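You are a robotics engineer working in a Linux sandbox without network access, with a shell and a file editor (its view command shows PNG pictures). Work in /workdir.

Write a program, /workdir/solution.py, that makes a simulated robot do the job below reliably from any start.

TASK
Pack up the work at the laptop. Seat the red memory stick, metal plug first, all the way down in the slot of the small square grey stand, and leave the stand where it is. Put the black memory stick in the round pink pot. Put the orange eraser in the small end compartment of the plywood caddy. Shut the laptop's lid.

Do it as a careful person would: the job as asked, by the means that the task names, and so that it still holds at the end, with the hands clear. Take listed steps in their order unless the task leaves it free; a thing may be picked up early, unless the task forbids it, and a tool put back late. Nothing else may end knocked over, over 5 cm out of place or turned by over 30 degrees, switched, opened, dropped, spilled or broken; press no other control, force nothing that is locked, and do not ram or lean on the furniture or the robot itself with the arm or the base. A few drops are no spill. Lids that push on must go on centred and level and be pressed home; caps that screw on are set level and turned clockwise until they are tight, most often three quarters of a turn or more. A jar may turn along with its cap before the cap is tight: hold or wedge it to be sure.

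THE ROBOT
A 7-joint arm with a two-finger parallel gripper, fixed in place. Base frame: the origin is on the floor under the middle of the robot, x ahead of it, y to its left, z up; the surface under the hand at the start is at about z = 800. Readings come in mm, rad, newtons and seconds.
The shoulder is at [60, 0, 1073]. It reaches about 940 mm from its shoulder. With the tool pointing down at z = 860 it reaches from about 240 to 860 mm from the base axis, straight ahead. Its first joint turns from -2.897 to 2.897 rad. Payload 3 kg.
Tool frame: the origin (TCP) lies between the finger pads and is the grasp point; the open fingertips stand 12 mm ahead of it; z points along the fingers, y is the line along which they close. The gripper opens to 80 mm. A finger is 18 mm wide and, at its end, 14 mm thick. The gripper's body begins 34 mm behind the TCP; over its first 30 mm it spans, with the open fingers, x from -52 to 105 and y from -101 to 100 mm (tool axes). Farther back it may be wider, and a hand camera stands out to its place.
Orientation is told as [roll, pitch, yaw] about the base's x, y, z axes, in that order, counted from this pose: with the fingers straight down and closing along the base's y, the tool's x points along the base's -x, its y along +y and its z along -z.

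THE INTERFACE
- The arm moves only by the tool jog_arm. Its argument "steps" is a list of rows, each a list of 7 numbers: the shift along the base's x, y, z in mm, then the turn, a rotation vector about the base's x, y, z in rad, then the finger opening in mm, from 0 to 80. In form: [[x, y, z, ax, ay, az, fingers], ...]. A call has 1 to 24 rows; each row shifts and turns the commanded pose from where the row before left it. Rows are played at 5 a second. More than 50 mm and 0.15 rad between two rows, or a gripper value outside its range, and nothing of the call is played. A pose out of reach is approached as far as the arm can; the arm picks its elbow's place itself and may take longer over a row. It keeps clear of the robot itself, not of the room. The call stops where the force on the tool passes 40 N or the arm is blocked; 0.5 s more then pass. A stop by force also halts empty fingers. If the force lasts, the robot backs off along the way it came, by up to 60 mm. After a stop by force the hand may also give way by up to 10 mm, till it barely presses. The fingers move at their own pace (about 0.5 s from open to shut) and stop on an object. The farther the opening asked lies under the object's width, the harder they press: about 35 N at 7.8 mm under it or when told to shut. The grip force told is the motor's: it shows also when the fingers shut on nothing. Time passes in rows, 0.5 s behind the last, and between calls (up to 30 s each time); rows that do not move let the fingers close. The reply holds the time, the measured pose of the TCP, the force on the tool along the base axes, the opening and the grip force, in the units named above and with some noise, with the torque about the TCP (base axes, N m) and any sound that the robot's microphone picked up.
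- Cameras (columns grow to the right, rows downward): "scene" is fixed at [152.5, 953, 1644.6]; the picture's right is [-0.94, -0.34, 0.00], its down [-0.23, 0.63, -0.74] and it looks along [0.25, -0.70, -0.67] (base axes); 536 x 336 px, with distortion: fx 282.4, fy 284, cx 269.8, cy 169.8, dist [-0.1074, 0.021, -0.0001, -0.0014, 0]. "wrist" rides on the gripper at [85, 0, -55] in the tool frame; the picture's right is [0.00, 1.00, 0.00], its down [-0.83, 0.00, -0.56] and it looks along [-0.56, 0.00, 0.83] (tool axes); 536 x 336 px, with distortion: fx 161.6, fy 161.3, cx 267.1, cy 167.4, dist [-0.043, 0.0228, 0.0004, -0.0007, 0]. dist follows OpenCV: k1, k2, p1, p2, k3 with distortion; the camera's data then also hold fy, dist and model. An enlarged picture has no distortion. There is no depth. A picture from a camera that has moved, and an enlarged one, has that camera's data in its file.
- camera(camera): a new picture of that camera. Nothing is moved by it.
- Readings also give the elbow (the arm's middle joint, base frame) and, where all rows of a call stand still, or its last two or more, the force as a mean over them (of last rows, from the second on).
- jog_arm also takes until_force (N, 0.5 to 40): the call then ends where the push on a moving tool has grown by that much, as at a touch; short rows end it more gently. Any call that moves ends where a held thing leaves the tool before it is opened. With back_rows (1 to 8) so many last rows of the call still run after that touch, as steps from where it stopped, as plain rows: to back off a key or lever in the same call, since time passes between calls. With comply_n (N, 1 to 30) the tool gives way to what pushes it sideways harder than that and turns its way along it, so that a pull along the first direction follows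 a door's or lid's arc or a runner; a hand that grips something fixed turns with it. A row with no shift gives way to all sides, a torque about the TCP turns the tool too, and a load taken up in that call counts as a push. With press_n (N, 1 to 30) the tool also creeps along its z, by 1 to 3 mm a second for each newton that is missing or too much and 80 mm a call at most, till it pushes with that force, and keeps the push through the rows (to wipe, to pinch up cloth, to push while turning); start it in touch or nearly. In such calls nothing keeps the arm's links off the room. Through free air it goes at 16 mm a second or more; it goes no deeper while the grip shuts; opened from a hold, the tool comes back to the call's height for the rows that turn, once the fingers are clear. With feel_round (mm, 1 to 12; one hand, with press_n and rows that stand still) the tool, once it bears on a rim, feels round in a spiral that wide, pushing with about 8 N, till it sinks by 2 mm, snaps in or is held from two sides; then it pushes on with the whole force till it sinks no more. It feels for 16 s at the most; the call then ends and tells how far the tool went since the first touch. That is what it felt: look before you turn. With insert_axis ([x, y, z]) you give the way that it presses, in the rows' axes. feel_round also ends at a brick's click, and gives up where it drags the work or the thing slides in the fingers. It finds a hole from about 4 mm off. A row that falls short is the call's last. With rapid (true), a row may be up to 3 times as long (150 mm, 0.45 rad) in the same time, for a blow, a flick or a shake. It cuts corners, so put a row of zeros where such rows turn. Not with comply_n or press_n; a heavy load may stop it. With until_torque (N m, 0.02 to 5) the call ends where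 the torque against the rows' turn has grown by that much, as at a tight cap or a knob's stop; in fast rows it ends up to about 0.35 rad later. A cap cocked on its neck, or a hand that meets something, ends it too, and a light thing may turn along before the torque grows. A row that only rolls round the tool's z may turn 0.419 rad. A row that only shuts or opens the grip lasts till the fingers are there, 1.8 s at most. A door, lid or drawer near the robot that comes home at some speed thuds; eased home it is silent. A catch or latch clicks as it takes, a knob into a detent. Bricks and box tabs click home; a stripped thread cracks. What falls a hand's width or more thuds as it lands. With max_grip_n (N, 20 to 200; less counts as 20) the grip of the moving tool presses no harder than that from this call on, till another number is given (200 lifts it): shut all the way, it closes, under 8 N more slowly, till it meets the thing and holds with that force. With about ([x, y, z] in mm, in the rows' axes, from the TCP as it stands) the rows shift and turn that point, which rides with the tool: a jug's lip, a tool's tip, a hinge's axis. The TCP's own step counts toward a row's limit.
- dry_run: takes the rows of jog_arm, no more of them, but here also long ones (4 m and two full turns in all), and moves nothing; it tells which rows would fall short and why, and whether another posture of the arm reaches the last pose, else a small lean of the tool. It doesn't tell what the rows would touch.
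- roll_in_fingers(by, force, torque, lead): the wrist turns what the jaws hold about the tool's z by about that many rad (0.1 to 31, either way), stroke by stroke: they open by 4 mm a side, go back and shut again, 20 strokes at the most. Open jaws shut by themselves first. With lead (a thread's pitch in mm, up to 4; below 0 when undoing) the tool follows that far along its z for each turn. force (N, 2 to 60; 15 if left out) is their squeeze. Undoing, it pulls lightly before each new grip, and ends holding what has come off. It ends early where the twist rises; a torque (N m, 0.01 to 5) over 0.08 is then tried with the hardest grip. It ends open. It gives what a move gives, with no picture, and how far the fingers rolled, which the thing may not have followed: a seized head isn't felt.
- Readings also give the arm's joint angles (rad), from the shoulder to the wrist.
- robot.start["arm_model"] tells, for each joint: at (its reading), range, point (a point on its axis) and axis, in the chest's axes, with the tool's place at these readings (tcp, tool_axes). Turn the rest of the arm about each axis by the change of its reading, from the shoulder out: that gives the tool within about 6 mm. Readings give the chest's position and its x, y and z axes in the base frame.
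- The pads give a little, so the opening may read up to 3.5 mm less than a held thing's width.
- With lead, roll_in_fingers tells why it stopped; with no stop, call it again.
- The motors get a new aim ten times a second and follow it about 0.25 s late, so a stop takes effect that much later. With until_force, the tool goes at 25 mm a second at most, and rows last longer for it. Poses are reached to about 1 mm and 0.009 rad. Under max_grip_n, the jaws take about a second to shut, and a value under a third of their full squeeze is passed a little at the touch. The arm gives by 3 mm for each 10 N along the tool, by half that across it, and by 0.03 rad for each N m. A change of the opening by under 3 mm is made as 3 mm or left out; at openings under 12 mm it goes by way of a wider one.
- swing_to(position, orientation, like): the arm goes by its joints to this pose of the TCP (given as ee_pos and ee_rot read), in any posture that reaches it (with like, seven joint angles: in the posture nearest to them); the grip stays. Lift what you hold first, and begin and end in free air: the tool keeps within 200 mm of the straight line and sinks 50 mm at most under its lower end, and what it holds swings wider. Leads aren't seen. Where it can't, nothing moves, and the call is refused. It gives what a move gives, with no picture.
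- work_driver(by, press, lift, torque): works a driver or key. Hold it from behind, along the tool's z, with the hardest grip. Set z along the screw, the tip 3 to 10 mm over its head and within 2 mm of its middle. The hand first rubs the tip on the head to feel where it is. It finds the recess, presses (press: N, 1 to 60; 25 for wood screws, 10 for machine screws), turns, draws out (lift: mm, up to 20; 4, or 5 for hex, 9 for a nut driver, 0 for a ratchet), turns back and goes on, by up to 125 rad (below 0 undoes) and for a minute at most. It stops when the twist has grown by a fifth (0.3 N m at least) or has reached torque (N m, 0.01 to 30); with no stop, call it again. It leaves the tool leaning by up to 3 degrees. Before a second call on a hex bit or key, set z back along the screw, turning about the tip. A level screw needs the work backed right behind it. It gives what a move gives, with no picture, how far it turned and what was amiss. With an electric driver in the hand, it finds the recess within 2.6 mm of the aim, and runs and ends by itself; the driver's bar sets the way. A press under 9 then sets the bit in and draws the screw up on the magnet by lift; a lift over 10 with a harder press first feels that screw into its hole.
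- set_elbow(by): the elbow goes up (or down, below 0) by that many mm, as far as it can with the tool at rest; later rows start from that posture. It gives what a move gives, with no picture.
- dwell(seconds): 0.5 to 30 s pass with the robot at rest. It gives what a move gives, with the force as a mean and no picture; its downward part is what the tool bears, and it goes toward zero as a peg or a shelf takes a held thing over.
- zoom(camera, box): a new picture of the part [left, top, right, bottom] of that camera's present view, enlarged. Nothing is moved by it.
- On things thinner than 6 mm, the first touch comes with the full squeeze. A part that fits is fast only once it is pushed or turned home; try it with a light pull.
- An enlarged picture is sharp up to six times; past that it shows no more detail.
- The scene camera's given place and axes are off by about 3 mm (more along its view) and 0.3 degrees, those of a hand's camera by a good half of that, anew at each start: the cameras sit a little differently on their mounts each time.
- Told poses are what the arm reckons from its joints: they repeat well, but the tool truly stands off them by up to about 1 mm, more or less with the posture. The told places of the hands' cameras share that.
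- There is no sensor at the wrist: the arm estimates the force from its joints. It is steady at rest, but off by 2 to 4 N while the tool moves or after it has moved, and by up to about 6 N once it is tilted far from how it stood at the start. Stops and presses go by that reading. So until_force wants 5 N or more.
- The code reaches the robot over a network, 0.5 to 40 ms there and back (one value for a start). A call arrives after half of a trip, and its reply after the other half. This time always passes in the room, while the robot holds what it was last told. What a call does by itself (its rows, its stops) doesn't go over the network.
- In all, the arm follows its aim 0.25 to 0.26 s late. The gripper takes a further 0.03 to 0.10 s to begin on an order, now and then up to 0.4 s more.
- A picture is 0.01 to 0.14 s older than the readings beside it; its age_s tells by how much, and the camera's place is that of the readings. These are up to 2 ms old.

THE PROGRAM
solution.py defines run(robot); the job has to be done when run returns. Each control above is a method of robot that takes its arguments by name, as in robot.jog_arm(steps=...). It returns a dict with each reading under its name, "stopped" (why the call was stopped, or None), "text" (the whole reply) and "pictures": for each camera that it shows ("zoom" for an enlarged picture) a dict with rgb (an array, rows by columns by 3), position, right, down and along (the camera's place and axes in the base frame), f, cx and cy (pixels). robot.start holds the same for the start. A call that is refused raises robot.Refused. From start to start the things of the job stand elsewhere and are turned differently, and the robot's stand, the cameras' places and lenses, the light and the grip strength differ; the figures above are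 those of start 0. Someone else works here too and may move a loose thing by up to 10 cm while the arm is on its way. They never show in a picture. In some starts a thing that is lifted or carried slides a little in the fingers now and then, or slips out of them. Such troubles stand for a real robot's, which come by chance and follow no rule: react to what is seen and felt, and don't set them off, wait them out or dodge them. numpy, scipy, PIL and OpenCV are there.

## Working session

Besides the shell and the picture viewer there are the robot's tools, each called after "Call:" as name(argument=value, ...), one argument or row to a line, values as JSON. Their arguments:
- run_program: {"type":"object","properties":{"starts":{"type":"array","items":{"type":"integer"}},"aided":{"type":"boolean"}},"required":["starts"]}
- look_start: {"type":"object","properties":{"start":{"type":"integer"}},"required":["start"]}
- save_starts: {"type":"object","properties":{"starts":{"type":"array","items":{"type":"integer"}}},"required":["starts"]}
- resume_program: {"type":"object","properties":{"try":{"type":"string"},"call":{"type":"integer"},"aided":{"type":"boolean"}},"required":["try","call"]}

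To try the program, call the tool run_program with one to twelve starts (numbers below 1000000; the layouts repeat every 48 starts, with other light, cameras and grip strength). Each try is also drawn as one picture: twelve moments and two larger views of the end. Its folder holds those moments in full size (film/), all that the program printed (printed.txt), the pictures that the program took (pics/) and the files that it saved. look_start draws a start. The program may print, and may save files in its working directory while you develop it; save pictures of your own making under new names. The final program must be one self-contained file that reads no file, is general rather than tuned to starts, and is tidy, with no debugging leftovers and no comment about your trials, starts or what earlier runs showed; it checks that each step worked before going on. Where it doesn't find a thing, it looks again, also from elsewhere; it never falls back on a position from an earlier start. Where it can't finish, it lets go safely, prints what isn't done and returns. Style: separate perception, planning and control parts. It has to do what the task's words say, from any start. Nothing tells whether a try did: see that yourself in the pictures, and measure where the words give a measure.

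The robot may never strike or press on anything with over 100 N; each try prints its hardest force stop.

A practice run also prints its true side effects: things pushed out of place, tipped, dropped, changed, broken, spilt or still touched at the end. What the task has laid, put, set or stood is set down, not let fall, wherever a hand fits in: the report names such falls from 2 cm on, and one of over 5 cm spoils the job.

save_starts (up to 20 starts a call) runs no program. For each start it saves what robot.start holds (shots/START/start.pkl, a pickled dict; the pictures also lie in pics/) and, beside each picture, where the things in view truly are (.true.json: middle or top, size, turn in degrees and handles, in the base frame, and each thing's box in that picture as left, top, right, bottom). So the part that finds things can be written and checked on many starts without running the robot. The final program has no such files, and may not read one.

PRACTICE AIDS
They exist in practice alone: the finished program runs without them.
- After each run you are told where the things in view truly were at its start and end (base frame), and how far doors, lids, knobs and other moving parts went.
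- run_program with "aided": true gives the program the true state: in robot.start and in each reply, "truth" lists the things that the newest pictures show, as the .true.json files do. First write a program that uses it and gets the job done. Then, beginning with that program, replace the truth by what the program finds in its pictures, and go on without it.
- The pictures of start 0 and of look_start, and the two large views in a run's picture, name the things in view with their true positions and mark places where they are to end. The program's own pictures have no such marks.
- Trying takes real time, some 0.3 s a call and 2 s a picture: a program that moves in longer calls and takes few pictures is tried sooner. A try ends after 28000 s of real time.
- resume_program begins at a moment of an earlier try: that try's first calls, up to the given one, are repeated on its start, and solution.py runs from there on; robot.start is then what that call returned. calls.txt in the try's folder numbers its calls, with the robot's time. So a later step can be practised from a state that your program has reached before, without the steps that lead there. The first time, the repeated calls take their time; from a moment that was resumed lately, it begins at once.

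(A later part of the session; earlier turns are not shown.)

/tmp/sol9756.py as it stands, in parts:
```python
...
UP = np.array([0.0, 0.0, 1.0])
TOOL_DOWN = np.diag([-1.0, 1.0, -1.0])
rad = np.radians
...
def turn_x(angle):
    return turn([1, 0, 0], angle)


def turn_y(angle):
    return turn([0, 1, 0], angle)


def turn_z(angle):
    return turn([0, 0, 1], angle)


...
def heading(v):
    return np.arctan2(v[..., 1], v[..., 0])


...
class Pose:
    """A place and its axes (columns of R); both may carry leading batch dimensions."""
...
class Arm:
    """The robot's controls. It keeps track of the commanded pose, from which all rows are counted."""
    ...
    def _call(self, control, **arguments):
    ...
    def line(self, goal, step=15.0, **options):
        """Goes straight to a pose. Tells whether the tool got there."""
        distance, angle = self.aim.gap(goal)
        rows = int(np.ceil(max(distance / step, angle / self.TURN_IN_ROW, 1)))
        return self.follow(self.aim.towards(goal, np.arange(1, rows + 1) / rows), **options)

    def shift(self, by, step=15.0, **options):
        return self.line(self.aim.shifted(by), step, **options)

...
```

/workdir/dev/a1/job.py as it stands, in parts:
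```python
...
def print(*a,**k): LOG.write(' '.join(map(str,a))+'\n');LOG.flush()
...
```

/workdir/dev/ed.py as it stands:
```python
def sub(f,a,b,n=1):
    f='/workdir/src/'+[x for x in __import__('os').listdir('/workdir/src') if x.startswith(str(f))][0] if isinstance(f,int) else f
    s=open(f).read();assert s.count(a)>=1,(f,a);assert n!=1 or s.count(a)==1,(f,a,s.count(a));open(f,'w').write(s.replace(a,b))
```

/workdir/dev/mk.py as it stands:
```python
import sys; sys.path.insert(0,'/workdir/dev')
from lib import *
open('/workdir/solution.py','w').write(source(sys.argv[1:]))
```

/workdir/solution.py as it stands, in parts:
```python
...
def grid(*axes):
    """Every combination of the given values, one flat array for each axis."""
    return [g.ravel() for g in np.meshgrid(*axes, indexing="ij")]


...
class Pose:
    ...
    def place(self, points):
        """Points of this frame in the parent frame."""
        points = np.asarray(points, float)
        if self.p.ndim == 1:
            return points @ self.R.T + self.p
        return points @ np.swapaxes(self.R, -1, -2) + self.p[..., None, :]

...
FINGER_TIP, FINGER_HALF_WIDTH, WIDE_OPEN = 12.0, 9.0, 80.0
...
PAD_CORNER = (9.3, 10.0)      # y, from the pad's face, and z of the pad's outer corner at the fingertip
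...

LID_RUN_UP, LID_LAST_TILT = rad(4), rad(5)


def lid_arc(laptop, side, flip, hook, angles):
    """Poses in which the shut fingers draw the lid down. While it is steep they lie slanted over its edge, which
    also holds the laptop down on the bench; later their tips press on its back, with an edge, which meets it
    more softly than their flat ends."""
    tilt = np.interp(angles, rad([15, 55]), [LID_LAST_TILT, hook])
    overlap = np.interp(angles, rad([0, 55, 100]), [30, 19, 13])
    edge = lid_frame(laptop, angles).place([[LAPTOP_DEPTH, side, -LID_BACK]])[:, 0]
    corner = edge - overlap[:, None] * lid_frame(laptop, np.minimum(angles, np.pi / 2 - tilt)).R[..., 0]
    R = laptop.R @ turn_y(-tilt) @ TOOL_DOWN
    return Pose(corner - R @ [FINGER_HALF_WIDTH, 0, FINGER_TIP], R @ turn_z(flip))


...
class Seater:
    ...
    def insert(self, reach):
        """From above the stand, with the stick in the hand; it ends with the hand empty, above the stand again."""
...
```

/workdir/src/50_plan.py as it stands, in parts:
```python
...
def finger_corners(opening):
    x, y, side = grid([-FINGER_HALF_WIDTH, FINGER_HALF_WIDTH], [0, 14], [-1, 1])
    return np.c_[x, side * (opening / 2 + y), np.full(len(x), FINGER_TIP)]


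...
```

Call:
run_program(
  starts=[109,110,111,112,113,114,115,116,117,118,119,120],
  aided=true,
)

```text
start 109: the program ran to its end; ended at 297 s after 192 calls; force stops 0; side effects: none; picture: runs/041_start109/film.png
truly, at the start (base frame, mm): red memory stick middle [346.0, 210.0, 804.0], turned -90.0 degrees; memory stick stand middle [397.0, 117.0, 808.0], turned -149.0 degrees; memory stick middle [326.0, 330.0, 804.0], turned -90.0 degrees; printed pot middle [289.0, 392.0, 822.0], turned -177.0 degrees; eraser middle [777.0, -6.0, 806.0], turned -73.0 degrees; plywood caddy middle [873.0, 200.0, 833.0], turned -90.0 degrees; laptop lid middle [581.0, -186.0, 919.0], turned to 100.0 degrees (shut 0.0, open 125.0); laptop middle [454.0, -186.0, 805.0], turned -90.0 degrees
truly, at the end (base frame, mm): red memory stick middle [399.0, 116.0, 830.0], turned 30.0 degrees; memory stick stand middle [399.0, 116.0, 808.0], turned -150.0 degrees; memory stick middle [287.0, 382.0, 828.0], turned -7.0 degrees; printed pot middle [289.0, 390.0, 822.0], turned -177.0 degrees; eraser middle [853.0, 97.0, 834.0], turned 67.0 degrees; plywood caddy middle [874.0, 200.0, 833.0], turned -90.0 degrees; laptop lid middle [454.0, -186.0, 813.0], turned to -0.0 degrees (shut 0.0, open 125.0); laptop middle [454.0, -186.0, 805.0], turned -90.0 degrees
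truly, parts that move: laptop lid turns from 0 (shut) to 125 (open) degrees: 100 at the start, -0 to 100 on the way, -0 at the end; pliers handle turns from 0 (shut) to 28 (open) degrees: 0 at the start, 0 to 0 on the way, 0 at the end
done

start 110: the program ran to its end; ended at 263 s after 172 calls; force stops 3, the hardest at 100 N; side effects: none; picture: runs/041_start110/film.png
truly, at the start (base frame, mm): red memory stick middle [346.0, 210.0, 804.0], turned -90.0 degrees; memory stick stand middle [391.0, 315.0, 808.0], turned 95.0 degrees; memory stick middle [326.0, 330.0, 804.0], turned -90.0 degrees; printed pot middle [298.0, 622.0, 822.0], turned -62.0 degrees; eraser middle [741.0, 36.0, 806.0], turned 178.0 degrees; plywood caddy middle [873.0, 200.0, 833.0], turned -90.0 degrees; laptop lid middle [581.0, -186.0, 919.0], turned to 100.0 degrees (shut 0.0, open 125.0)
truly, at the end (base frame, mm): red memory stick middle [393.0, 317.0, 830.0], turned -85.0 degrees; memory stick stand middle [393.0, 317.0, 808.0], turned 95.0 degrees; printed pot middle [298.0, 622.0, 822.0], turned -62.0 degrees; eraser middle [850.0, 95.0, 834.0], turned 69.0 degrees; plywood caddy middle [873.0, 200.0, 833.0], turned -90.0 degrees; laptop lid middle [454.0, -186.0, 813.0], turned to -0.0 degrees (shut 0.0, open 125.0); laptop middle [454.0, -186.0, 805.0], turned -90.0 degrees
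truly, parts that move: laptop lid turns from 0 (shut) to 125 (open) degrees: 100 at the start, -0 to 100 on the way, -0 at the end; pliers handle turns from 0 (shut) to 28 (open) degrees: 0 at the start, 0 to 0 on the way, 0 at the end
done

start 111: the program ran to its end; ended at 294 s after 187 calls; force stops 0; side effects: eraser was let fall 2 cm into its place; picture: runs/041_start111/film.png
truly, at the start (base frame, mm): red memory stick middle [140.0, 396.0, 804.0], turned 0.0 degrees; memory stick stand middle [160.0, 314.0, 808.0], turned 44.0 degrees; memory stick middle [20.0, 376.0, 804.0], turned 0.0 degrees; printed pot middle [122.0, 485.0, 822.0], turned -112.0 degrees; eraser middle [334.0, 495.0, 806.0], turned 25.0 degrees; plywood caddy middle [149.0, 884.0, 833.0], turned -175.0 degrees; laptop lid middle [536.0, 631.0, 919.0], turned to 100.0 degrees (shut 0.0, open 125.0)
truly, at the end (base frame, mm): red memory stick middle [160.0, 314.0, 830.0], turned 44.0 degrees; memory stick stand middle [160.0, 313.0, 808.0], turned 44.0 degrees; memory stick middle [117.0, 485.0, 823.0], turned -112.0 degrees; printed pot middle [120.0, 485.0, 822.0], turned -112.0 degrees; eraser middle [35.0, 877.0, 810.0], turned 1.0 degrees; plywood caddy middle [149.0, 884.0, 833.0], turned -175.0 degrees; laptop lid middle [536.0, 504.0, 813.0], turned to -0.0 degrees (shut 0.0, open 125.0); laptop middle [536.0, 504.0, 805.0], turned 0.0 degrees
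truly, parts that move: laptop lid turns from 0 (shut) to 125 (open) degrees: 100 at the start, -0 to 100 on the way, -0 at the end; pliers handle turns from 0 (shut) to 28 (open) degrees: 0 at the start, 0 to 0 on the way, 0 at the end
done

start 112: the program ran to its end; ended at 259 s after 168 calls; force stops 0; side effects: none; picture: runs/041_start112/film.png
truly, at the start (base frame, mm): red memory stick middle [396.0, 260.0, 804.0], turned -90.0 degrees; memory stick stand middle [424.0, 92.0, 808.0], turned 32.0 degrees; memory stick middle [376.0, 380.0, 804.0], turned -90.0 degrees; printed pot middle [400.0, 535.0, 822.0], turned 135.0 degrees; eraser middle [717.0, 69.0, 806.0], turned 159.0 degrees; plywood caddy middle [890.0, 183.0, 833.0], turned -87.0 degrees; laptop lid middle [631.0, -136.0, 919.0], turned to 100.0 degrees (shut 0.0, open 125.0)
truly, at the end (base frame, mm): red memory stick middle [425.0, 90.0, 830.0], turned 32.0 degrees; memory stick stand middle [424.0, 90.0, 808.0], turned 32.0 degrees; printed pot middle [400.0, 536.0, 822.0], turned 135.0 degrees; eraser middle [875.0, 68.0, 823.0], turned -99.0 degrees; plywood caddy middle [890.0, 183.0, 833.0], turned -87.0 degrees; laptop lid middle [504.0, -136.0, 813.0], turned to -0.0 degrees (shut 0.0, open 125.0); laptop middle [504.0, -136.0, 805.0], turned -90.0 degrees
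truly, parts that move: laptop lid turns from 0 (shut) to 125 (open) degrees: 100 at the start, -0 to 100 on the way, -0 at the end; pliers handle turns from 0 (shut) to 28 (open) degrees: 0 at the start, 0 to 0 on the way, 0 at the end
done

start 113: the program ran to its end; ended at 279 s after 187 calls; force stops 1, the hardest at 103 N; side effects: none; picture: runs/041_start113/film.png
truly, at the start (base frame, mm): red memory stick middle [346.0, 210.0, 804.0], turned -90.0 degrees; memory stick stand middle [588.0, 88.0, 808.0], turned 90.0 degrees; memory stick middle [326.0, 330.0, 804.0], turned -90.0 degrees; printed pot middle [446.0, 522.0, 822.0], turned 78.0 degrees; eraser middle [766.0, 196.0, 806.0], turned 109.0 degrees; plywood caddy middle [873.0, 200.0, 833.0], turned -90.0 degrees; laptop lid middle [581.0, -186.0, 919.0], turned to 100.0 degrees (shut 0.0, open 125.0); laptop middle [454.0, -186.0, 805.0], turned -90.0 degrees
truly, at the end (base frame, mm): red memory stick middle [589.0, 90.0, 830.0], turned -89.0 degrees; memory stick stand middle [589.0, 90.0, 808.0], turned 91.0 degrees; memory stick middle [446.0, 513.0, 829.0], turned 39.0 degrees; printed pot middle [446.0, 522.0, 822.0], turned 78.0 degrees; eraser middle [853.0, 96.0, 834.0], turned -112.0 degrees; plywood caddy middle [874.0, 200.0, 833.0], turned -90.0 degrees; laptop lid middle [454.0, -186.0, 813.0], turned to -0.0 degrees (shut 0.0, open 125.0); laptop middle [454.0, -186.0, 805.0], turned -90.0 degrees
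truly, parts that move: laptop lid turns from 0 (shut) to 125 (open) degrees: 100 at the start, -0 to 100 on the way, -0 at the end; pliers handle turns from 0 (shut) to 28 (open) degrees: 0 at the start, 0 to 0 on the way, 0 at the end; spray cleaner trigger turns from 0 (shut) to 20 (open) degrees: -0 at the start, -0 to -0 on the way, -0 at the end
done

start 114: the program ran to its end; ended at 240 s after 158 calls; force stops 0; side effects: none; picture: runs/041_start114/film.png
truly, at the start (base frame, mm): red memory stick middle [346.0, 210.0, 804.0], turned -90.0 degrees; memory stick stand middle [309.0, 155.0, 808.0], turned 133.0 degrees; memory stick middle [326.0, 330.0, 804.0], turned -90.0 degrees; printed pot middle [255.0, 442.0, 822.0], turned -102.0 degrees; eraser middle [398.0, 5.0, 806.0], turned -176.0 degrees; plywood caddy middle [873.0, 200.0, 833.0], turned -90.0 degrees; laptop lid middle [581.0, -186.0, 919.0], turned to 100.0 degrees (shut 0.0, open 125.0)
truly, at the end (base frame, mm): red memory stick middle [310.0, 155.0, 830.0], turned -47.0 degrees; memory stick stand middle [310.0, 155.0, 808.0], turned 132.0 degrees; memory stick middle [245.0, 441.0, 827.0], turned -81.0 degrees; printed pot middle [253.0, 443.0, 822.0], turned -103.0 degrees; eraser middle [864.0, 86.0, 810.0], turned -130.0 degrees; plywood caddy middle [873.0, 200.0, 833.0], turned -90.0 degrees; laptop lid middle [454.0, -186.0, 813.0], turned to -0.0 degrees (shut 0.0, open 125.0); laptop middle [454.0, -186.0, 805.0], turned -90.0 degrees
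truly, parts that move: laptop lid turns from 0 (shut) to 125 (open) degrees: 100 at the start, -0 to 100 on the way, -0 at the end; pliers handle turns from 0 (shut) to 28 (open) degrees: 0 at the start, 0 to 0 on the way, 0 at the end
done

start 115: the program ran to its end; ended at 268 s after 179 calls; force stops 0; side effects: eraser was let fall 2 cm into its place; picture: runs/041_start115/film.png
truly, at the start (base frame, mm): red memory stick middle [238.0, 322.0, 804.0], turned -45.0 degrees; memory stick stand middle [472.0, 279.0, 808.0], turned -156.0 degrees; memory stick middle [139.0, 393.0, 804.0], turned -45.0 degrees; printed pot middle [124.0, 534.0, 822.0], turned -112.0 degrees; eraser middle [363.0, 327.0, 806.0], turned 70.0 degrees; plywood caddy middle [611.0, 683.0, 833.0], turned -51.0 degrees; laptop lid middle [684.0, 209.0, 919.0], turned to 100.0 degrees (shut 0.0, open 125.0)
truly, at the end (base frame, mm): red memory stick middle [473.0, 281.0, 830.0], turned 23.0 degrees; memory stick stand middle [473.0, 281.0, 808.0], turned -157.0 degrees; memory stick middle [123.0, 524.0, 829.0], turned 23.0 degrees; printed pot middle [123.0, 533.0, 822.0], turned -112.0 degrees; eraser middle [672.0, 584.0, 810.0], turned 88.0 degrees; plywood caddy middle [611.0, 683.0, 833.0], turned -51.0 degrees; laptop lid middle [595.0, 119.0, 813.0], turned to -0.0 degrees (shut 0.0, open 125.0); laptop middle [595.0, 119.0, 805.0], turned -45.0 degrees
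truly, parts that move: laptop lid turns from 0 (shut) to 125 (open) degrees: 100 at the start, -0 to 100 on the way, -0 at the end; pliers handle turns from 0 (shut) to 28 (open) degrees: 0 at the start, 0 to 0 on the way, 0 at the end
done

start 116: the program ran to its end; ended at 231 s after 151 calls; force stops 0; side effects: eraser was let fall 2 cm into its place; picture: runs/041_start116/film.png
truly, at the start (base frame, mm): red memory stick middle [396.0, 160.0, 804.0], turned -90.0 degrees; memory stick stand middle [411.0, 75.0, 808.0], turned -159.0 degrees; memory stick middle [376.0, 280.0, 804.0], turned -90.0 degrees; printed pot middle [421.0, 525.0, 822.0], turned -37.0 degrees; eraser middle [565.0, 31.0, 806.0], turned -44.0 degrees; plywood caddy middle [858.0, 165.0, 833.0], turned 94.0 degrees; laptop lid middle [631.0, -237.0, 919.0], turned to 100.0 degrees (shut 0.0, open 125.0)
truly, at the end (base frame, mm): red memory stick middle [412.0, 77.0, 830.0], turned -159.0 degrees; memory stick stand middle [411.0, 77.0, 808.0], turned -159.0 degrees; printed pot middle [422.0, 524.0, 822.0], turned -38.0 degrees; eraser middle [831.0, 278.0, 810.0], turned -86.0 degrees; plywood caddy middle [858.0, 165.0, 833.0], turned 94.0 degrees; laptop lid middle [504.0, -237.0, 813.0], turned to -0.0 degrees (shut 0.0, open 125.0)
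truly, parts that move: laptop lid turns from 0 (shut) to 125 (open) degrees: 100 at the start, -0 to 100 on the way, -0 at the end; pliers handle turns from 0 (shut) to 28 (open) degrees: 0 at the start, 0 to 0 on the way, 0 at the end
done

start 117: the program ran to its end; ended at 273 s after 172 calls; force stops 0; side effects: none; picture: runs/041_start117/film.png
truly, at the start (base frame, mm): red memory stick middle [308.0, 181.0, 804.0], turned -45.0 degrees; memory stick stand middle [411.0, 46.0, 808.0], turned -52.0 degrees; memory stick middle [209.0, 252.0, 804.0], turned -45.0 degrees; printed pot middle [317.0, 322.0, 822.0], turned -140.0 degrees; eraser middle [495.0, 120.0, 806.0], turned -22.0 degrees; plywood caddy middle [770.0, 434.0, 833.0], turned -45.0 degrees; laptop lid middle [755.0, 67.0, 919.0], turned to 100.0 degrees (shut 0.0, open 125.0)
truly, at the end (base frame, mm): red memory stick middle [412.0, 48.0, 830.0], turned 127.0 degrees; memory stick stand middle [412.0, 48.0, 808.0], turned -52.0 degrees; memory stick middle [310.0, 323.0, 822.0], turned -82.0 degrees; printed pot middle [313.0, 322.0, 822.0], turned -142.0 degrees; eraser middle [846.0, 349.0, 824.0], turned -67.0 degrees; plywood caddy middle [770.0, 434.0, 833.0], turned -45.0 degrees; laptop lid middle [665.0, -23.0, 813.0], turned to -0.0 degrees (shut 0.0, open 125.0); laptop middle [665.0, -23.0, 805.0], turned -45.0 degrees
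truly, parts that move: laptop lid turns from 0 (shut) to 125 (open) degrees: 100 at the start, -0 to 100 on the way, -0 at the end; pliers handle turns from 0 (shut) to 28 (open) degrees: 0 at the start, 0 to 0 on the way, 0 at the end
done

start 118: the program ran to its end; ended at 286 s after 190 calls; force stops 0; side effects: none; picture: runs/041_start118/film.png
truly, at the start (base frame, mm): red memory stick middle [346.0, 210.0, 804.0], turned -90.0 degrees; memory stick stand middle [432.0, 38.0, 808.0], turned 68.0 degrees; memory stick middle [326.0, 330.0, 804.0], turned -90.0 degrees; printed pot middle [429.0, 474.0, 822.0], turned 61.0 degrees; eraser middle [823.0, 15.0, 806.0], turned -11.0 degrees; plywood caddy middle [873.0, 200.0, 833.0], turned -90.0 degrees; laptop lid middle [581.0, -186.0, 919.0], turned to 100.0 degrees (shut 0.0, open 125.0)
truly, at the end (base frame, mm): red memory stick middle [434.0, 38.0, 830.0], turned 68.0 degrees; memory stick stand middle [434.0, 38.0, 808.0], turned 68.0 degrees; memory stick middle [438.0, 471.0, 828.0], turned 49.0 degrees; printed pot middle [430.0, 473.0, 822.0], turned 60.0 degrees; eraser middle [854.0, 86.0, 823.0], turned -106.0 degrees; plywood caddy middle [874.0, 200.0, 833.0], turned -90.0 degrees; laptop lid middle [454.0, -186.0, 813.0], turned to -0.0 degrees (shut 0.0, open 125.0); laptop middle [454.0, -186.0, 805.0], turned -90.0 degrees
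truly, parts that move: laptop lid turns from 0 (shut) to 125 (open) degrees: 100 at the start, -0 to 100 on the way, -0 at the end; pliers handle turns from 0 (shut) to 28 (open) degrees: 0 at the start, 0 to 0 on the way, 0 at the end
done

start 119: the program ran to its end; ended at 302 s after 199 calls; force stops 0; side effects: none; picture: runs/041_start119/film.png
truly, at the start (base frame, mm): red memory stick middle [273.0, 216.0, 804.0], turned -45.0 degrees; memory stick stand middle [366.0, 40.0, 808.0], turned -10.0 degrees; memory stick middle [174.0, 287.0, 804.0], turned -45.0 degrees; printed pot middle [212.0, 239.0, 822.0], turned 22.0 degrees; eraser middle [591.0, 267.0, 806.0], turned 70.0 degrees; plywood caddy middle [622.0, 550.0, 833.0], turned 134.0 degrees; laptop lid middle [720.0, 102.0, 919.0], turned to 100.0 degrees (shut 0.0, open 125.0)
truly, at the end (base frame, mm): red memory stick middle [368.0, 41.0, 830.0], turned -10.0 degrees; memory stick stand middle [368.0, 41.0, 808.0], turned -10.0 degrees; memory stick middle [204.0, 236.0, 829.0], turned -56.0 degrees; printed pot middle [212.0, 239.0, 822.0], turned 22.0 degrees; eraser middle [530.0, 620.0, 810.0], turned 132.0 degrees; plywood caddy middle [622.0, 550.0, 833.0], turned 134.0 degrees; laptop lid middle [630.0, 13.0, 813.0], turned to -0.0 degrees (shut 0.0, open 125.0); laptop middle [630.0, 13.0, 805.0], turned -45.0 degrees
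truly, parts that move: laptop lid turns from 0 (shut) to 125 (open) degrees: 100 at the start, -0 to 100 on the way, -0 at the end; pliers handle turns from 0 (shut) to 28 (open) degrees: 0 at the start, 0 to 0 on the way, 0 at the end
done

start 120: the program ran to its end; ended at 317 s after 210 calls; force stops 0; side effects: none; picture: runs/041_start120/film.png
truly, at the start (base frame, mm): red memory stick middle [237.0, 323.0, 804.0], turned -45.0 degrees; memory stick stand middle [407.0, 234.0, 808.0], turned 70.0 degrees; memory stick middle [138.0, 393.0, 804.0], turned -45.0 degrees; printed pot middle [32.0, 591.0, 822.0], turned 173.0 degrees; eraser middle [479.0, 333.0, 806.0], turned 123.0 degrees; plywood caddy middle [695.0, 568.0, 833.0], turned 125.0 degrees; laptop lid middle [684.0, 209.0, 919.0], turned to 100.0 degrees (shut 0.0, open 125.0)
truly, at the end (base frame, mm): 
truly, parts that move: laptop lid turns from 0 (shut) to 125 (open) degrees: 100 at the start, 100 to 100 on the way, 100 at the end; pliers handle turns from 0 (shut) to 28 (open) degrees: 0 at the start, 0 to 0 on the way, 0 at the end; spray cleaner trigger turns from 0 (shut) to 20 (open) degrees: -0 at the start, -0 to -0 on the way, -0 at the end
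["the eraser is not in the caddy's end compartment: the hand can't get at the eraser"]
```

```bash
cd /workdir && for s in 110 113; do echo == $s; grep -B2 -A2 "passed its limit" runs/041_start$s/log.txt | sed -e 's/(the readings.*now the measured one//' | cut -c1-260; done; echo == 120; sed -n '/put_black_stick DONE/,$p' runs/041_start120/log.txt | cut -c1-200
```

```text
== 110
[52|43] plan_red_upright NOWAY the hand has no room
[52|43] plan_relocation cost 0+1 gaps 33 46 mid z 4
[72|55] STOP jog_arm stopped in row 7: the force on the tool passed its limit at 40 N (the readings are from after the stop); the c [-0.3, -0.7, 0.1] [0.6, 0.18, -0.09, 2.67, 0.06, 0.3, -0.72] [0.59, 0.2, -0.08, 2.66, 0.07, 0.28, -0.72] 0
[72|55] let go red stick [-0.2, 0.5, 0.6]
[79|60] v021_inspect_red err [-0.9, -1.3, 0.0] 0.2
--
[231|157] put_eraser DONE
[235|160] v039_inspect_laptop_ err [-0.3, -2.2, 0.0] -0.1 lid 99.0
[259|168] STOP jog_arm stopped in row 14: the force on the tool passed its limit at 40 N (the readings are from after the stop); the  [1.1, -2.0, 2.3] [-0.65, 0.03, 0.14, 2.85, 0.21, 0.19, -0.71] [-0.65, 0.05, 0.14, 2.85, 0.21, 0.17, -0.71] 0
[260|169] STOP jog_arm stopped in row 1: the force on the tool passed its limit at 100 N (the readings are from after the stop); the  [-1.0, -0.3, 0.1] [-0.65, 0.05, 0.14, 2.85, 0.21, 0.17, -0.71] [-0.65, 0.06, 0.14, 2.85, 0.21, 0.16, -0.72] 0
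[263|172] v040_inspect_laptop_ err [-0.2, -1.5, 0.0] -0.0 lid 0.0
[263|172] shut_lid DONE
== 113
[248|173] put_eraser DONE
[252|176] v043_inspect_laptop_ err [1.3, -1.6, 0.0] 0.0 lid 100.0
[276|184] STOP jog_arm stopped in row 15: the force on the tool passed its limit at 103 N (the readings are from after the stop); the [-0.7, 1.9, 1.1] [-0.67, 0.03, 0.16, 2.85, 0.19, 0.2, -0.69] [-0.66, 0.06, 0.16, 2.85, 0.19, 0.16, -0.69] 0
[279|187] v044_inspect_laptop_ err [-0.8, -1.7, 0.0] 0.0 lid 0.0
[279|187] shut_lid DONE
== 120
[216|153] put_black_stick DONE
[220|156] v041_inspect_caddy err [2.6, 0.7, 0.0] 0.9
[226|160] v042_inspect_eraser err [0.8, 0.4, 0.0] 0.4
[226|160] plan_eraser_into_caddy cost 0+11 gaps 16 6 mid z 37
[245|171] STOP swing_to the held thing left the tool; the commanded pose is now the measured one [1.3, 0.6, -5.7] [0.8, 0.56, 0.28, 1.37, 0.05, 0.94, -1.04] [0.79, 0.69, 0.25, 1.26, -0.0, 0.9, -1.09] 
[245|171] heard thud
[245|171] put_eraser NOWAY the eraser slipped out of the fingers 
[247|174] v044_inspect_caddy err [2.0, 2.5, 0.0] 0.8
[250|176] v045_inspect_eraser NONE
[254|180] v047_inspect_eraser err [1.3, 0.5, 0.0] 0.5
[254|180] plan_eraser_into_caddy NOWAY the hand has no room
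[254|180] plan_relocation NOWAY the hand can't get at the eraser
[254|180] put_eraser NOWAY the hand can't get at the eraser 
[258|182] v048_inspect_caddy err [1.8, 2.0, 0.0] 0.8
[261|184] v049_inspect_eraser err [1.0, 0.4, 0.0] 0.1
[261|184] plan_eraser_into_caddy NOWAY the hand has no room
[261|184] plan_relocation NOWAY the hand can't get at the eraser
[261|184] put_eraser NOWAY the hand can't get at the eraser 
[265|186] v050_inspect_caddy err [1.3, 2.4, 0.0] 0.8
[268|188] v051_inspect_eraser err [0.4, 0.5, 0.0] 0.3
[268|188] plan_eraser_into_caddy NOWAY the hand has no room
[268|188] plan_relocation NOWAY the hand can't get at the eraser
[268|188] put_eraser NOWAY the hand can't get at the eraser 
[273|190] v052_inspect_caddy err [1.8, 2.3, 0.0] 0.5
[276|192] v053_inspect_eraser err [0.7, 0.5, 0.0] 0.4
[276|192] plan_eraser_into_caddy NOWAY the hand has no room
[276|192] plan_relocation NOWAY the hand can't get at the eraser
[276|192] put_eraser NOWAY the hand can't get at the eraser 
[280|194] v054_inspect_caddy err [1.3, 2.5, 0.0] 0.8
[282|196] v055_inspect_eraser err [0.5, 0.4, 0.0] 0.4
[282|196] plan_eraser_into_caddy NOWAY the hand has no room
[282|196] plan_relocation NOWAY the hand can't get at the eraser
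[282|196] put_eraser NOWAY the hand can't get at the eraser 
[290|200] v056_inspect_laptop_ err [2.7, 1.7, 0.0] -0.1 lid 99.0
[317|210] v057_inspect_laptop_ err [3.5, 1.7, 0.0] -0.1 lid 0.0
[317|210] shut_lid DONE
[317|210] END ["the eraser is not in the caddy's end compartment: the hand can't get at the eraser"] cpu 45.49
```

View /workdir/runs/041_start120/film.png

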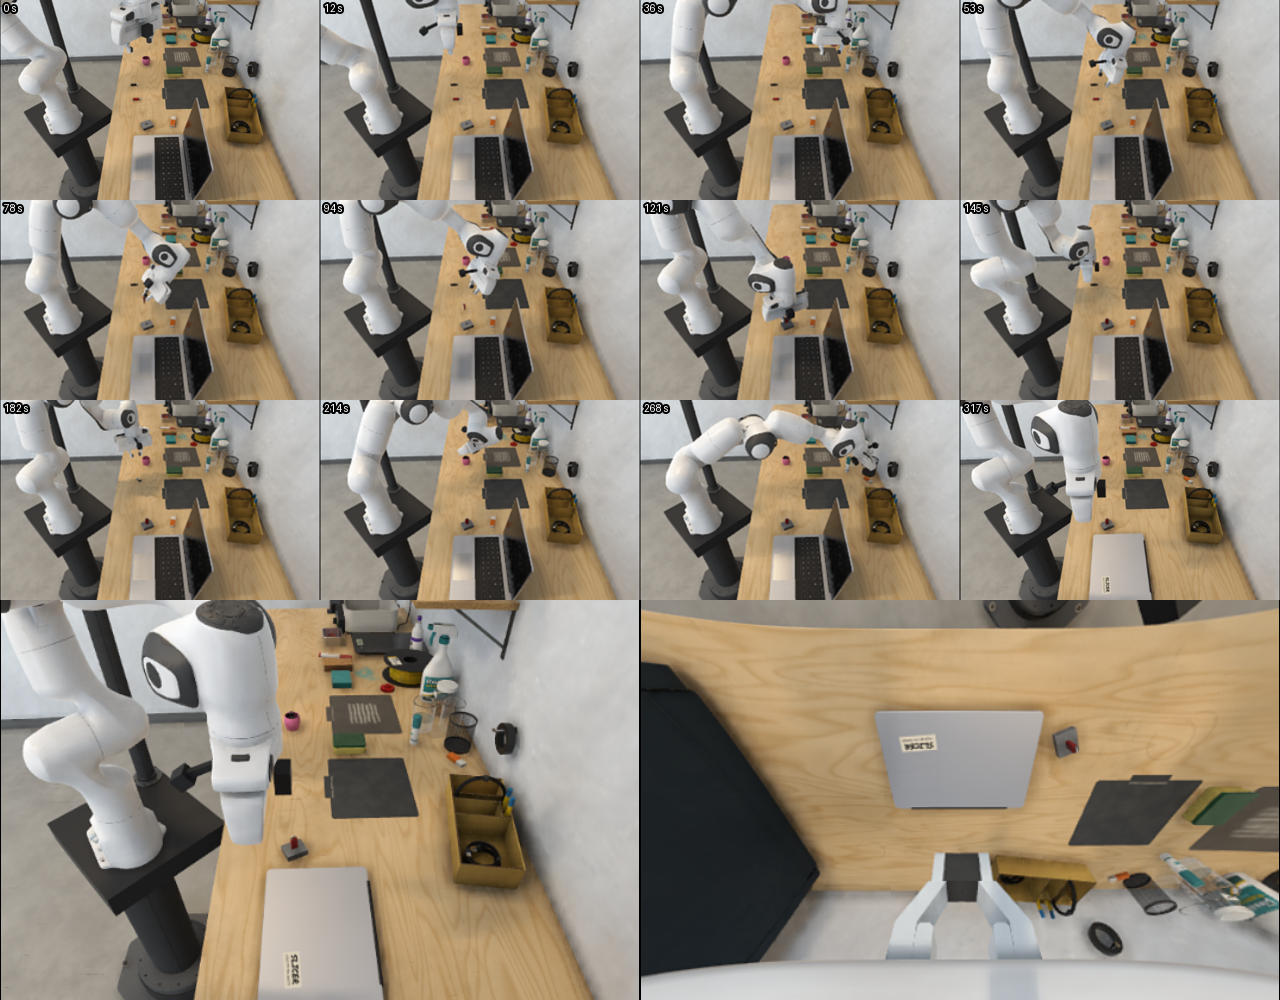

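```bash
cd /workdir && sed -n 176,187p runs/041_start113/calls.txt && cat > dev/lidtest.py <<'EOF'

# development only: how the lid behaves near its stop
def run(robot):
    arm=Arm(robot);arm.opening=0.0
    def lid():
        r=robot.camera(camera='scene');t=r['truth'];t=t['things'] if isinstance(t,dict) else t
        return [x.get('now') for x in t if x['name']=='laptop lid']
    def state(tag):
        r=arm._call('dwell',seconds=0.5)
        print(tag,'z %.2f aim %.2f'%(arm.tool.p[2],arm.aim.p[2]),r['ft_force'],'lid',lid(),r.get('heard'))
    print(arm.tool.p,arm.tool.R[:,2].round(3))
    state('start')
    for k in range(12):
        ok=arm.shift(-1*UP,step=0.7)
        state('down %d %s'%(k,ok))
    arm.shift(30*UP);state('up')
EOF
python3 dev/mk.py lidtest.py
```

```text
176 252.1 s camera
177 254.6 s jog_arm
178 256.0 s swing_to
179 257.5 s swing_to
180 260.0 s jog_arm
181 265.3 s jog_arm
182 270.6 s jog_arm
183 272.3 s jog_arm
184 275.8 s jog_arm
185 277.1 s jog_arm
186 279.3 s swing_to
187 279.3 s camera
```

Call:
resume_program(
  try="041_start113",
  call=183,
  aided=true,
)

```text
start 113: the program ran to its end; ended at 298 s after 42 calls; force stops 0; side effects: none; picture: runs/042_start113/film.png
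truly, at the start (base frame, mm): red memory stick middle [346.0, 210.0, 804.0], turned -90.0 degrees; memory stick stand middle [588.0, 88.0, 808.0], turned 90.0 degrees; memory stick middle [326.0, 330.0, 804.0], turned -90.0 degrees; printed pot middle [446.0, 522.0, 822.0], turned 78.0 degrees; eraser middle [766.0, 196.0, 806.0], turned 109.0 degrees; plywood caddy middle [873.0, 200.0, 833.0], turned -90.0 degrees; laptop lid middle [581.0, -186.0, 919.0], turned to 100.0 degrees (shut 0.0, open 125.0); laptop middle [454.0, -186.0, 805.0], turned -90.0 degrees
truly, at the end (base frame, mm): red memory stick middle [589.0, 90.0, 830.0], turned -89.0 degrees; memory stick stand middle [589.0, 90.0, 808.0], turned 91.0 degrees; printed pot middle [446.0, 522.0, 822.0], turned 78.0 degrees; eraser middle [853.0, 96.0, 834.0], turned -112.0 degrees; plywood caddy middle [874.0, 200.0, 833.0], turned -90.0 degrees; laptop lid middle [454.0, -186.0, 813.0], turned to -0.0 degrees (shut 0.0, open 125.0); laptop middle [454.0, -186.0, 805.0], turned -90.0 degrees
truly, parts that move: laptop lid turns from 0 (shut) to 125 (open) degrees: 100 at the start, 0 to 100 on the way, -0 at the end; pliers handle turns from 0 (shut) to 28 (open) degrees: 0 at the start, 0 to 0 on the way, 0 at the end; spray cleaner trigger turns from 0 (shut) to 20 (open) degrees: -0 at the start, -0 to -0 on the way, -0 at the end
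[ 382.1 -188.2  837.8] [ 0.086 -0.002 -0.996]
start z 837.40 aim 837.80 [-2.4, 0.5, 4.5] lid [2.8] None
down 0 True z 836.40 aim 836.80 [-2.1, 0.4, 4.5] lid [2.5] None
down 1 True z 834.70 aim 835.80 [-2.1, 1.4, 4.9] lid [2.1] None
down 2 True z 834.40 aim 834.80 [-1.8, -0.9, 5.1] lid [2.0] None
down 3 True z 833.20 aim 833.80 [-2.0, 1.5, 6.1] lid [1.6] None
down 4 True z 832.90 aim 832.80 [0.8, -0.6, 5.7] lid [1.5] None
down 5 True z 831.70 aim 831.80 [0.6, -1.0, 4.4] lid [1.1] None
down 6 True z 829.60 aim 830.80 [0.2, 2.2, 4.8] lid [0.4] None
down 7 True z 829.30 aim 829.80 [0.3, 2.0, 4.1] lid [0.4] None
down 8 True z 828.20 aim 828.80 [-2.8, 0.3, 5.2] lid [0.0] None
down 9 True z 828.10 aim 827.80 [-3.4, 0.8, 8.0] lid [-0.0] None
down 10 True z 828.10 aim 826.80 [-1.2, 2.4, 10.4] lid [-0.0] None
down 11 True z 828.10 aim 825.80 [-1.8, 2.8, 13.2] lid [-0.0] None
up z 852.40 aim 855.80 [-0.9, 1.4, -1.0] lid [-0.0] None
```

```bash
cd /workdir && cat > dev/lidtest.py <<'EOF'

# development only: force peaks at gentle touches on the shut lid, by lean
import re
def run(robot):
    arm=Arm(robot);arm.opening=0.0;stops=[]
    call=arm._call
    def spy(c,**k):
        r=call(c,**k);m=re.search(r'passed its limit at (\d+)',r.get('stopped') or '')
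        if m: stops.append(int(m[1]))
        return r
    arm._call=spy
    R0=arm.tool.R.copy();p0=arm.tool.p.copy();rng=np.random.default_rng(1)
    arm.shift(-10*UP,step=0.7,until_force=8);arm.shift(12*UP)
    s=np.sign(R0[0,2]*R0[0,0]);yaw=heading(R0[:,1])-np.pi/2
    flat=turn_z(yaw)@TOOL_DOWN;print(np.degrees(yaw),R0.round(2),flat.round(2))
    for pitch,roll in ((5,0),(15,0),(30,0),(8,8),(15,12),(30,12)):
        del stops[:];zs=[]
        R=turn_y(-rad(pitch))@turn_x(rad(roll))@flat
        low=(finger_corners(0)@R[2]).min()
        for k in range(40):
            p=np.r_[p0[:2]+[20,0]+rng.uniform(-15,15,2),815.5-low]
            arm.line(Pose(p+(4+rng.random())*UP,R))
            arm.line(Pose(p-8*UP,R),step=0.7,until_force=14);zs.append(arm.tool.p[2]-p[2])
            arm.shift(10*UP)
        print(pitch,roll,'stops',stops,'z',np.round([np.mean(zs),np.std(zs)],2),arm.joints.round(2))
    arm.shift(30*UP)
EOF
python3 dev/mk.py lidtest.py
```

```text
(no output)
```

Call:
resume_program(
  try="041_start113",
  call=183,
  aided=true,
)

```text
start 113: the program ran to its end; ended at 1454 s after 724 calls; force stops 10, the hardest at 70 N; side effects: none; picture: runs/043_start113/film.png
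truly, at the start (base frame, mm): red memory stick middle [346.0, 210.0, 804.0], turned -90.0 degrees; memory stick stand middle [588.0, 88.0, 808.0], turned 90.0 degrees; memory stick middle [326.0, 330.0, 804.0], turned -90.0 degrees; printed pot middle [446.0, 522.0, 822.0], turned 78.0 degrees; eraser middle [766.0, 196.0, 806.0], turned 109.0 degrees; plywood caddy middle [873.0, 200.0, 833.0], turned -90.0 degrees; laptop lid middle [581.0, -186.0, 919.0], turned to 100.0 degrees (shut 0.0, open 125.0); laptop middle [454.0, -186.0, 805.0], turned -90.0 degrees
truly, at the end (base frame, mm): red memory stick middle [589.0, 90.0, 830.0], turned -89.0 degrees; memory stick stand middle [589.0, 90.0, 808.0], turned 91.0 degrees; printed pot middle [446.0, 522.0, 822.0], turned 78.0 degrees; eraser middle [853.0, 96.0, 834.0], turned -112.0 degrees; plywood caddy middle [874.0, 200.0, 833.0], turned -90.0 degrees; laptop lid middle [454.0, -187.0, 813.0], turned to -0.0 degrees (shut 0.0, open 125.0); laptop middle [454.0, -187.0, 805.0], turned -90.0 degrees
truly, parts that move: laptop lid turns from 0 (shut) to 125 (open) degrees: 100 at the start, -0 to 100 on the way, -0 at the end
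-0.1244343028459218 [[-1.    0.    0.09]
 [ 0.    1.   -0.  ]
 [-0.09 -0.   -1.  ]] [[-1.  0.  0.]
 [ 0.  1.  0.]
 [ 0.  0. -1.]]
5 0 stops [40] z [-0.03  0.17] [-0.53  0.05  0.05  2.81  0.18  0.2  -0.65]
15 0 stops [40, 42, 63, 70, 40, 40] z [-0.03  0.2 ] [-0.53  0.09  0.23  2.77  1.08  0.06 -1.37]
30 0 stops [40, 40, 40] z [-0.08  0.16] [-0.43  0.09  0.01  2.68  2.08  0.23 -2.45]
8 8 stops [] z [-0.85  0.11] [-0.34  0.05 -0.15  2.77  0.64  0.33 -1.11]
15 12 stops [] z [-1.11  0.15] [-0.35  0.06 -0.15  2.74  1.    0.39 -1.47]
30 12 stops [] z [-1.1   0.12] [-0.34  0.03 -0.18  2.77  1.63  0.44 -2.12]
```

```bash
cd /workdir && sed -i 's/for pitch,roll in ((5,0),(15,0),(30,0),(8,8),(15,12),(30,12)):/for pitch,roll in ((8,8),(8,-8),(5,0),(6,4),(10,-10),(0,0)):/; s/for k in range(40):/for k in range(80 if roll else 40):/; s/default_rng(1)/default_rng(2)/' dev/lidtest.py && python3 dev/mk.py lidtest.py
```

```text
(no output)
```

Call:
resume_program(
  try="041_start110",
  call=167,
  aided=true,
)

```text
start 110: the program ran to its end; ended at 2130 s after 1204 calls; force stops 9, the hardest at 42 N; side effects: none; picture: runs/044_start110/film.png
truly, at the start (base frame, mm): red memory stick middle [346.0, 210.0, 804.0], turned -90.0 degrees; memory stick stand middle [391.0, 315.0, 808.0], turned 95.0 degrees; memory stick middle [326.0, 330.0, 804.0], turned -90.0 degrees; printed pot middle [298.0, 622.0, 822.0], turned -62.0 degrees; eraser middle [741.0, 36.0, 806.0], turned 178.0 degrees; plywood caddy middle [873.0, 200.0, 833.0], turned -90.0 degrees; laptop lid middle [581.0, -186.0, 919.0], turned to 100.0 degrees (shut 0.0, open 125.0)
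truly, at the end (base frame, mm): memory stick stand middle [393.0, 317.0, 808.0], turned 95.0 degrees; printed pot middle [298.0, 622.0, 822.0], turned -62.0 degrees; plywood caddy middle [873.0, 200.0, 833.0], turned -90.0 degrees; laptop lid middle [454.0, -187.0, 813.0], turned to -0.0 degrees (shut 0.0, open 125.0); laptop middle [454.0, -187.0, 805.0], turned -90.0 degrees
truly, parts that move: laptop lid turns from 0 (shut) to 125 (open) degrees: 100 at the start, -0 to 100 on the way, -0 at the end
0.0 [[-1.    0.    0.09]
 [ 0.    1.    0.  ]
 [-0.09  0.   -1.  ]] [[-1.  0.  0.]
 [ 0.  1.  0.]
 [ 0.  0. -1.]]
8 8 stops [] z [-0.72  0.11] [-0.43  0.05 -0.05  2.77  0.63  0.32 -1.1 ]
8 -8 stops [] z [-0.82  0.15] [ 0.43  0.1  -0.86  2.86  0.13  0.03 -0.55]
5 0 stops [41, 40] z [0.17 0.1 ] [ 0.11  0.08 -0.56  2.78  0.38  0.23 -0.83]
6 4 stops [] z [-0.42  0.11] [ 0.01  0.05 -0.43  2.79  0.5   0.27 -0.9 ]
10 -10 stops [] z [-0.89  0.12] [ 0.34  0.14 -0.7   2.83  0.51 -0.03 -0.84]
0 0 stops [40, 42, 40, 40, 40, 40] z [0.15 0.17] [ 0.45  0.08 -0.92  2.79  0.2   0.31 -0.67]
```

```bash
cd /workdir && python3 - <<'EOF'
import sys; sys.path.insert(0,'dev')
from ed import *
sub(50,'''LID_RUN_UP, LID_LAST_TILT = rad(4), rad(5)
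''','''LID_RUN_UP, LID_LAST_LEAN = rad(4), rad(7)
''')
sub(50,'''    also holds the laptop down on the bench; later their tips press on its back, with an edge, which meets it
    more softly than their flat ends."""
    tilt = np.interp(angles, rad([15, 55]), [LID_LAST_TILT, hook])
''','''    also holds the laptop down on the bench; later one fingertip presses on its back, with a corner, which meets
    it more softly than an edge or a flat end."""
    tilt = np.interp(angles, rad([15, 55]), [LID_LAST_LEAN, hook])
    roll = np.interp(angles, rad([12, 36]), [LID_LAST_LEAN, 0])
''')
sub(50,'''    R = laptop.R @ turn_y(-tilt) @ TOOL_DOWN
    return Pose(corner - R @ [FINGER_HALF_WIDTH, 0, FINGER_TIP], R @ turn_z(flip))
''','''    R = laptop.R @ turn_y(-tilt) @ turn_x(roll) @ TOOL_DOWN
    return Pose(corner - R @ [FINGER_HALF_WIDTH, -PAD_CORNER[0], FINGER_TIP], R @ turn_z(flip))
''')
EOF
cat > dev/settest.py <<'EOF'

# development only: force peaks when a held stick is laid on the bench
import re
def run(robot):
    arm=Arm(robot);arm.opening=0.0;stops=[]
    call=arm._call
    def spy(c,**k):
        r=call(c,**k);m=re.search(r'passed its limit at (\d+)',r.get('stopped') or '')
        if m: stops.append(int(m[1]))
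        return r
    arm._call=spy
    R0=arm.tool.R.copy();p0=arm.tool.p.copy();rng=np.random.default_rng(1);print(p0,R0.round(3),arm.width)
    for pitch,roll in ((0,0),(2.5,2.5),(0,3),(3,0),(0,0)):
        del stops[:];zs=[]
        R=R0@turn_y(-rad(pitch))@turn_x(rad(roll))
        for k in range(50):
            p=p0+np.r_[rng.uniform(-15,15,2),rng.random()]
            arm.line(Pose(p,R))
            arm.shift(-16*UP,step=1,until_force=5);zs.append(arm.tool.p[2])
            arm.shift(6*UP)
        print(pitch,roll,'stops',stops,'z',np.round([zs[0],zs[1],zs[-1],np.mean(zs),np.std(zs)],2),arm.width)
    arm.shift(30*UP)
EOF
python3 dev/mk.py settest.py; python3 - <<'EOF'
import sys; sys.path.insert(0,'/workdir')
from solution import *
L=Pose.flat(0,0,812,0)
for flip in (0,np.pi):
    a=lid_arc(L,0,flip,rad(38),rad(np.array([60,30,10,0.])))
    c=np.stack(grid([-9,9],[-8,8],[12]),-1)
    print(a.place(c)[-1].round(1).tolist())
EOF
sed -n 52,56p runs/041_start110/calls.txt
```

```text
[[-170.2, 1.3, 818.4], [-170.4, 17.2, 820.3], [-188.0, 1.3, 816.2], [-188.3, 17.2, 818.1]]
[[-188.3, 17.2, 818.1], [-188.0, 1.3, 816.2], [-170.4, 17.2, 820.3], [-170.2, 1.3, 818.4]]
52 66.7 s swing_to
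53 68.2 s swing_to
54 70.3 s jog_arm
55 72.2 s jog_arm
56 73.3 s jog_arm
```

Call:
resume_program(
  try="041_start110",
  call=54,
  aided=true,
)

```text
start 110: the program ran to its end; ended at 1008 s after 752 calls; force stops 7, the hardest at 40 N; side effects: usb spare is still touched; picture: runs/045_start110/film.png
truly, at the start (base frame, mm): red memory stick middle [346.0, 210.0, 804.0], turned -90.0 degrees; memory stick stand middle [391.0, 315.0, 808.0], turned 95.0 degrees; memory stick middle [326.0, 330.0, 804.0], turned -90.0 degrees; printed pot middle [298.0, 622.0, 822.0], turned -62.0 degrees; eraser middle [741.0, 36.0, 806.0], turned 178.0 degrees; plywood caddy middle [873.0, 200.0, 833.0], turned -90.0 degrees; laptop lid middle [581.0, -186.0, 919.0], turned to 100.0 degrees (shut 0.0, open 125.0)
truly, at the end (base frame, mm): red memory stick middle [415.0, 210.0, 840.0], turned 157.0 degrees; memory stick stand middle [391.0, 315.0, 808.0], turned 95.0 degrees; memory stick middle [326.0, 330.0, 804.0], turned -90.0 degrees; printed pot middle [298.0, 622.0, 822.0], turned -62.0 degrees; eraser middle [741.0, 36.0, 806.0], turned 178.0 degrees; plywood caddy middle [873.0, 200.0, 833.0], turned -90.0 degrees; laptop lid middle [581.0, -186.0, 919.0], turned to 100.0 degrees (shut 0.0, open 125.0); clean print sheet middle [598.0, 255.0, 801.0], turned -90.0 degrees; sponge middle [560.0, 430.0, 816.0]; laptop middle [454.0, -186.0, 805.0], turned -90.0 degrees; glue stick middle [760.0, 450.0, 848.0], turned -90.0 degrees
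truly, parts that move: laptop lid turns from 0 (shut) to 125 (open) degrees: 100 at the start, 100 to 100 on the way, 100 at the end
[425.2 200.  819.1] [[-0.386 -0.923 -0.002]
 [-0.923  0.386  0.003]
 [-0.002  0.003 -1.   ]] 14.9
0 0 stops [40, 40, 40, 40, 40, 40] z [8.1420e+02 8.1410e+02 8.1400e+02 8.1412e+02 1.1000e-01] 15.2
2.5 2.5 stops [] z [8.1470e+02 8.1460e+02 8.1400e+02 8.1417e+02 1.9000e-01] 15.2
0 3 stops [] z [8.1480e+02 8.1460e+02 8.1390e+02 8.1398e+02 2.9000e-01] 15.2
3 0 stops [] z [8.1500e+02 8.1490e+02 8.1450e+02 8.1463e+02 1.8000e-01] 15.2
0 0 stops [40] z [8.1480e+02 8.1470e+02 8.1420e+02 8.1432e+02 1.7000e-01] 15.2
```

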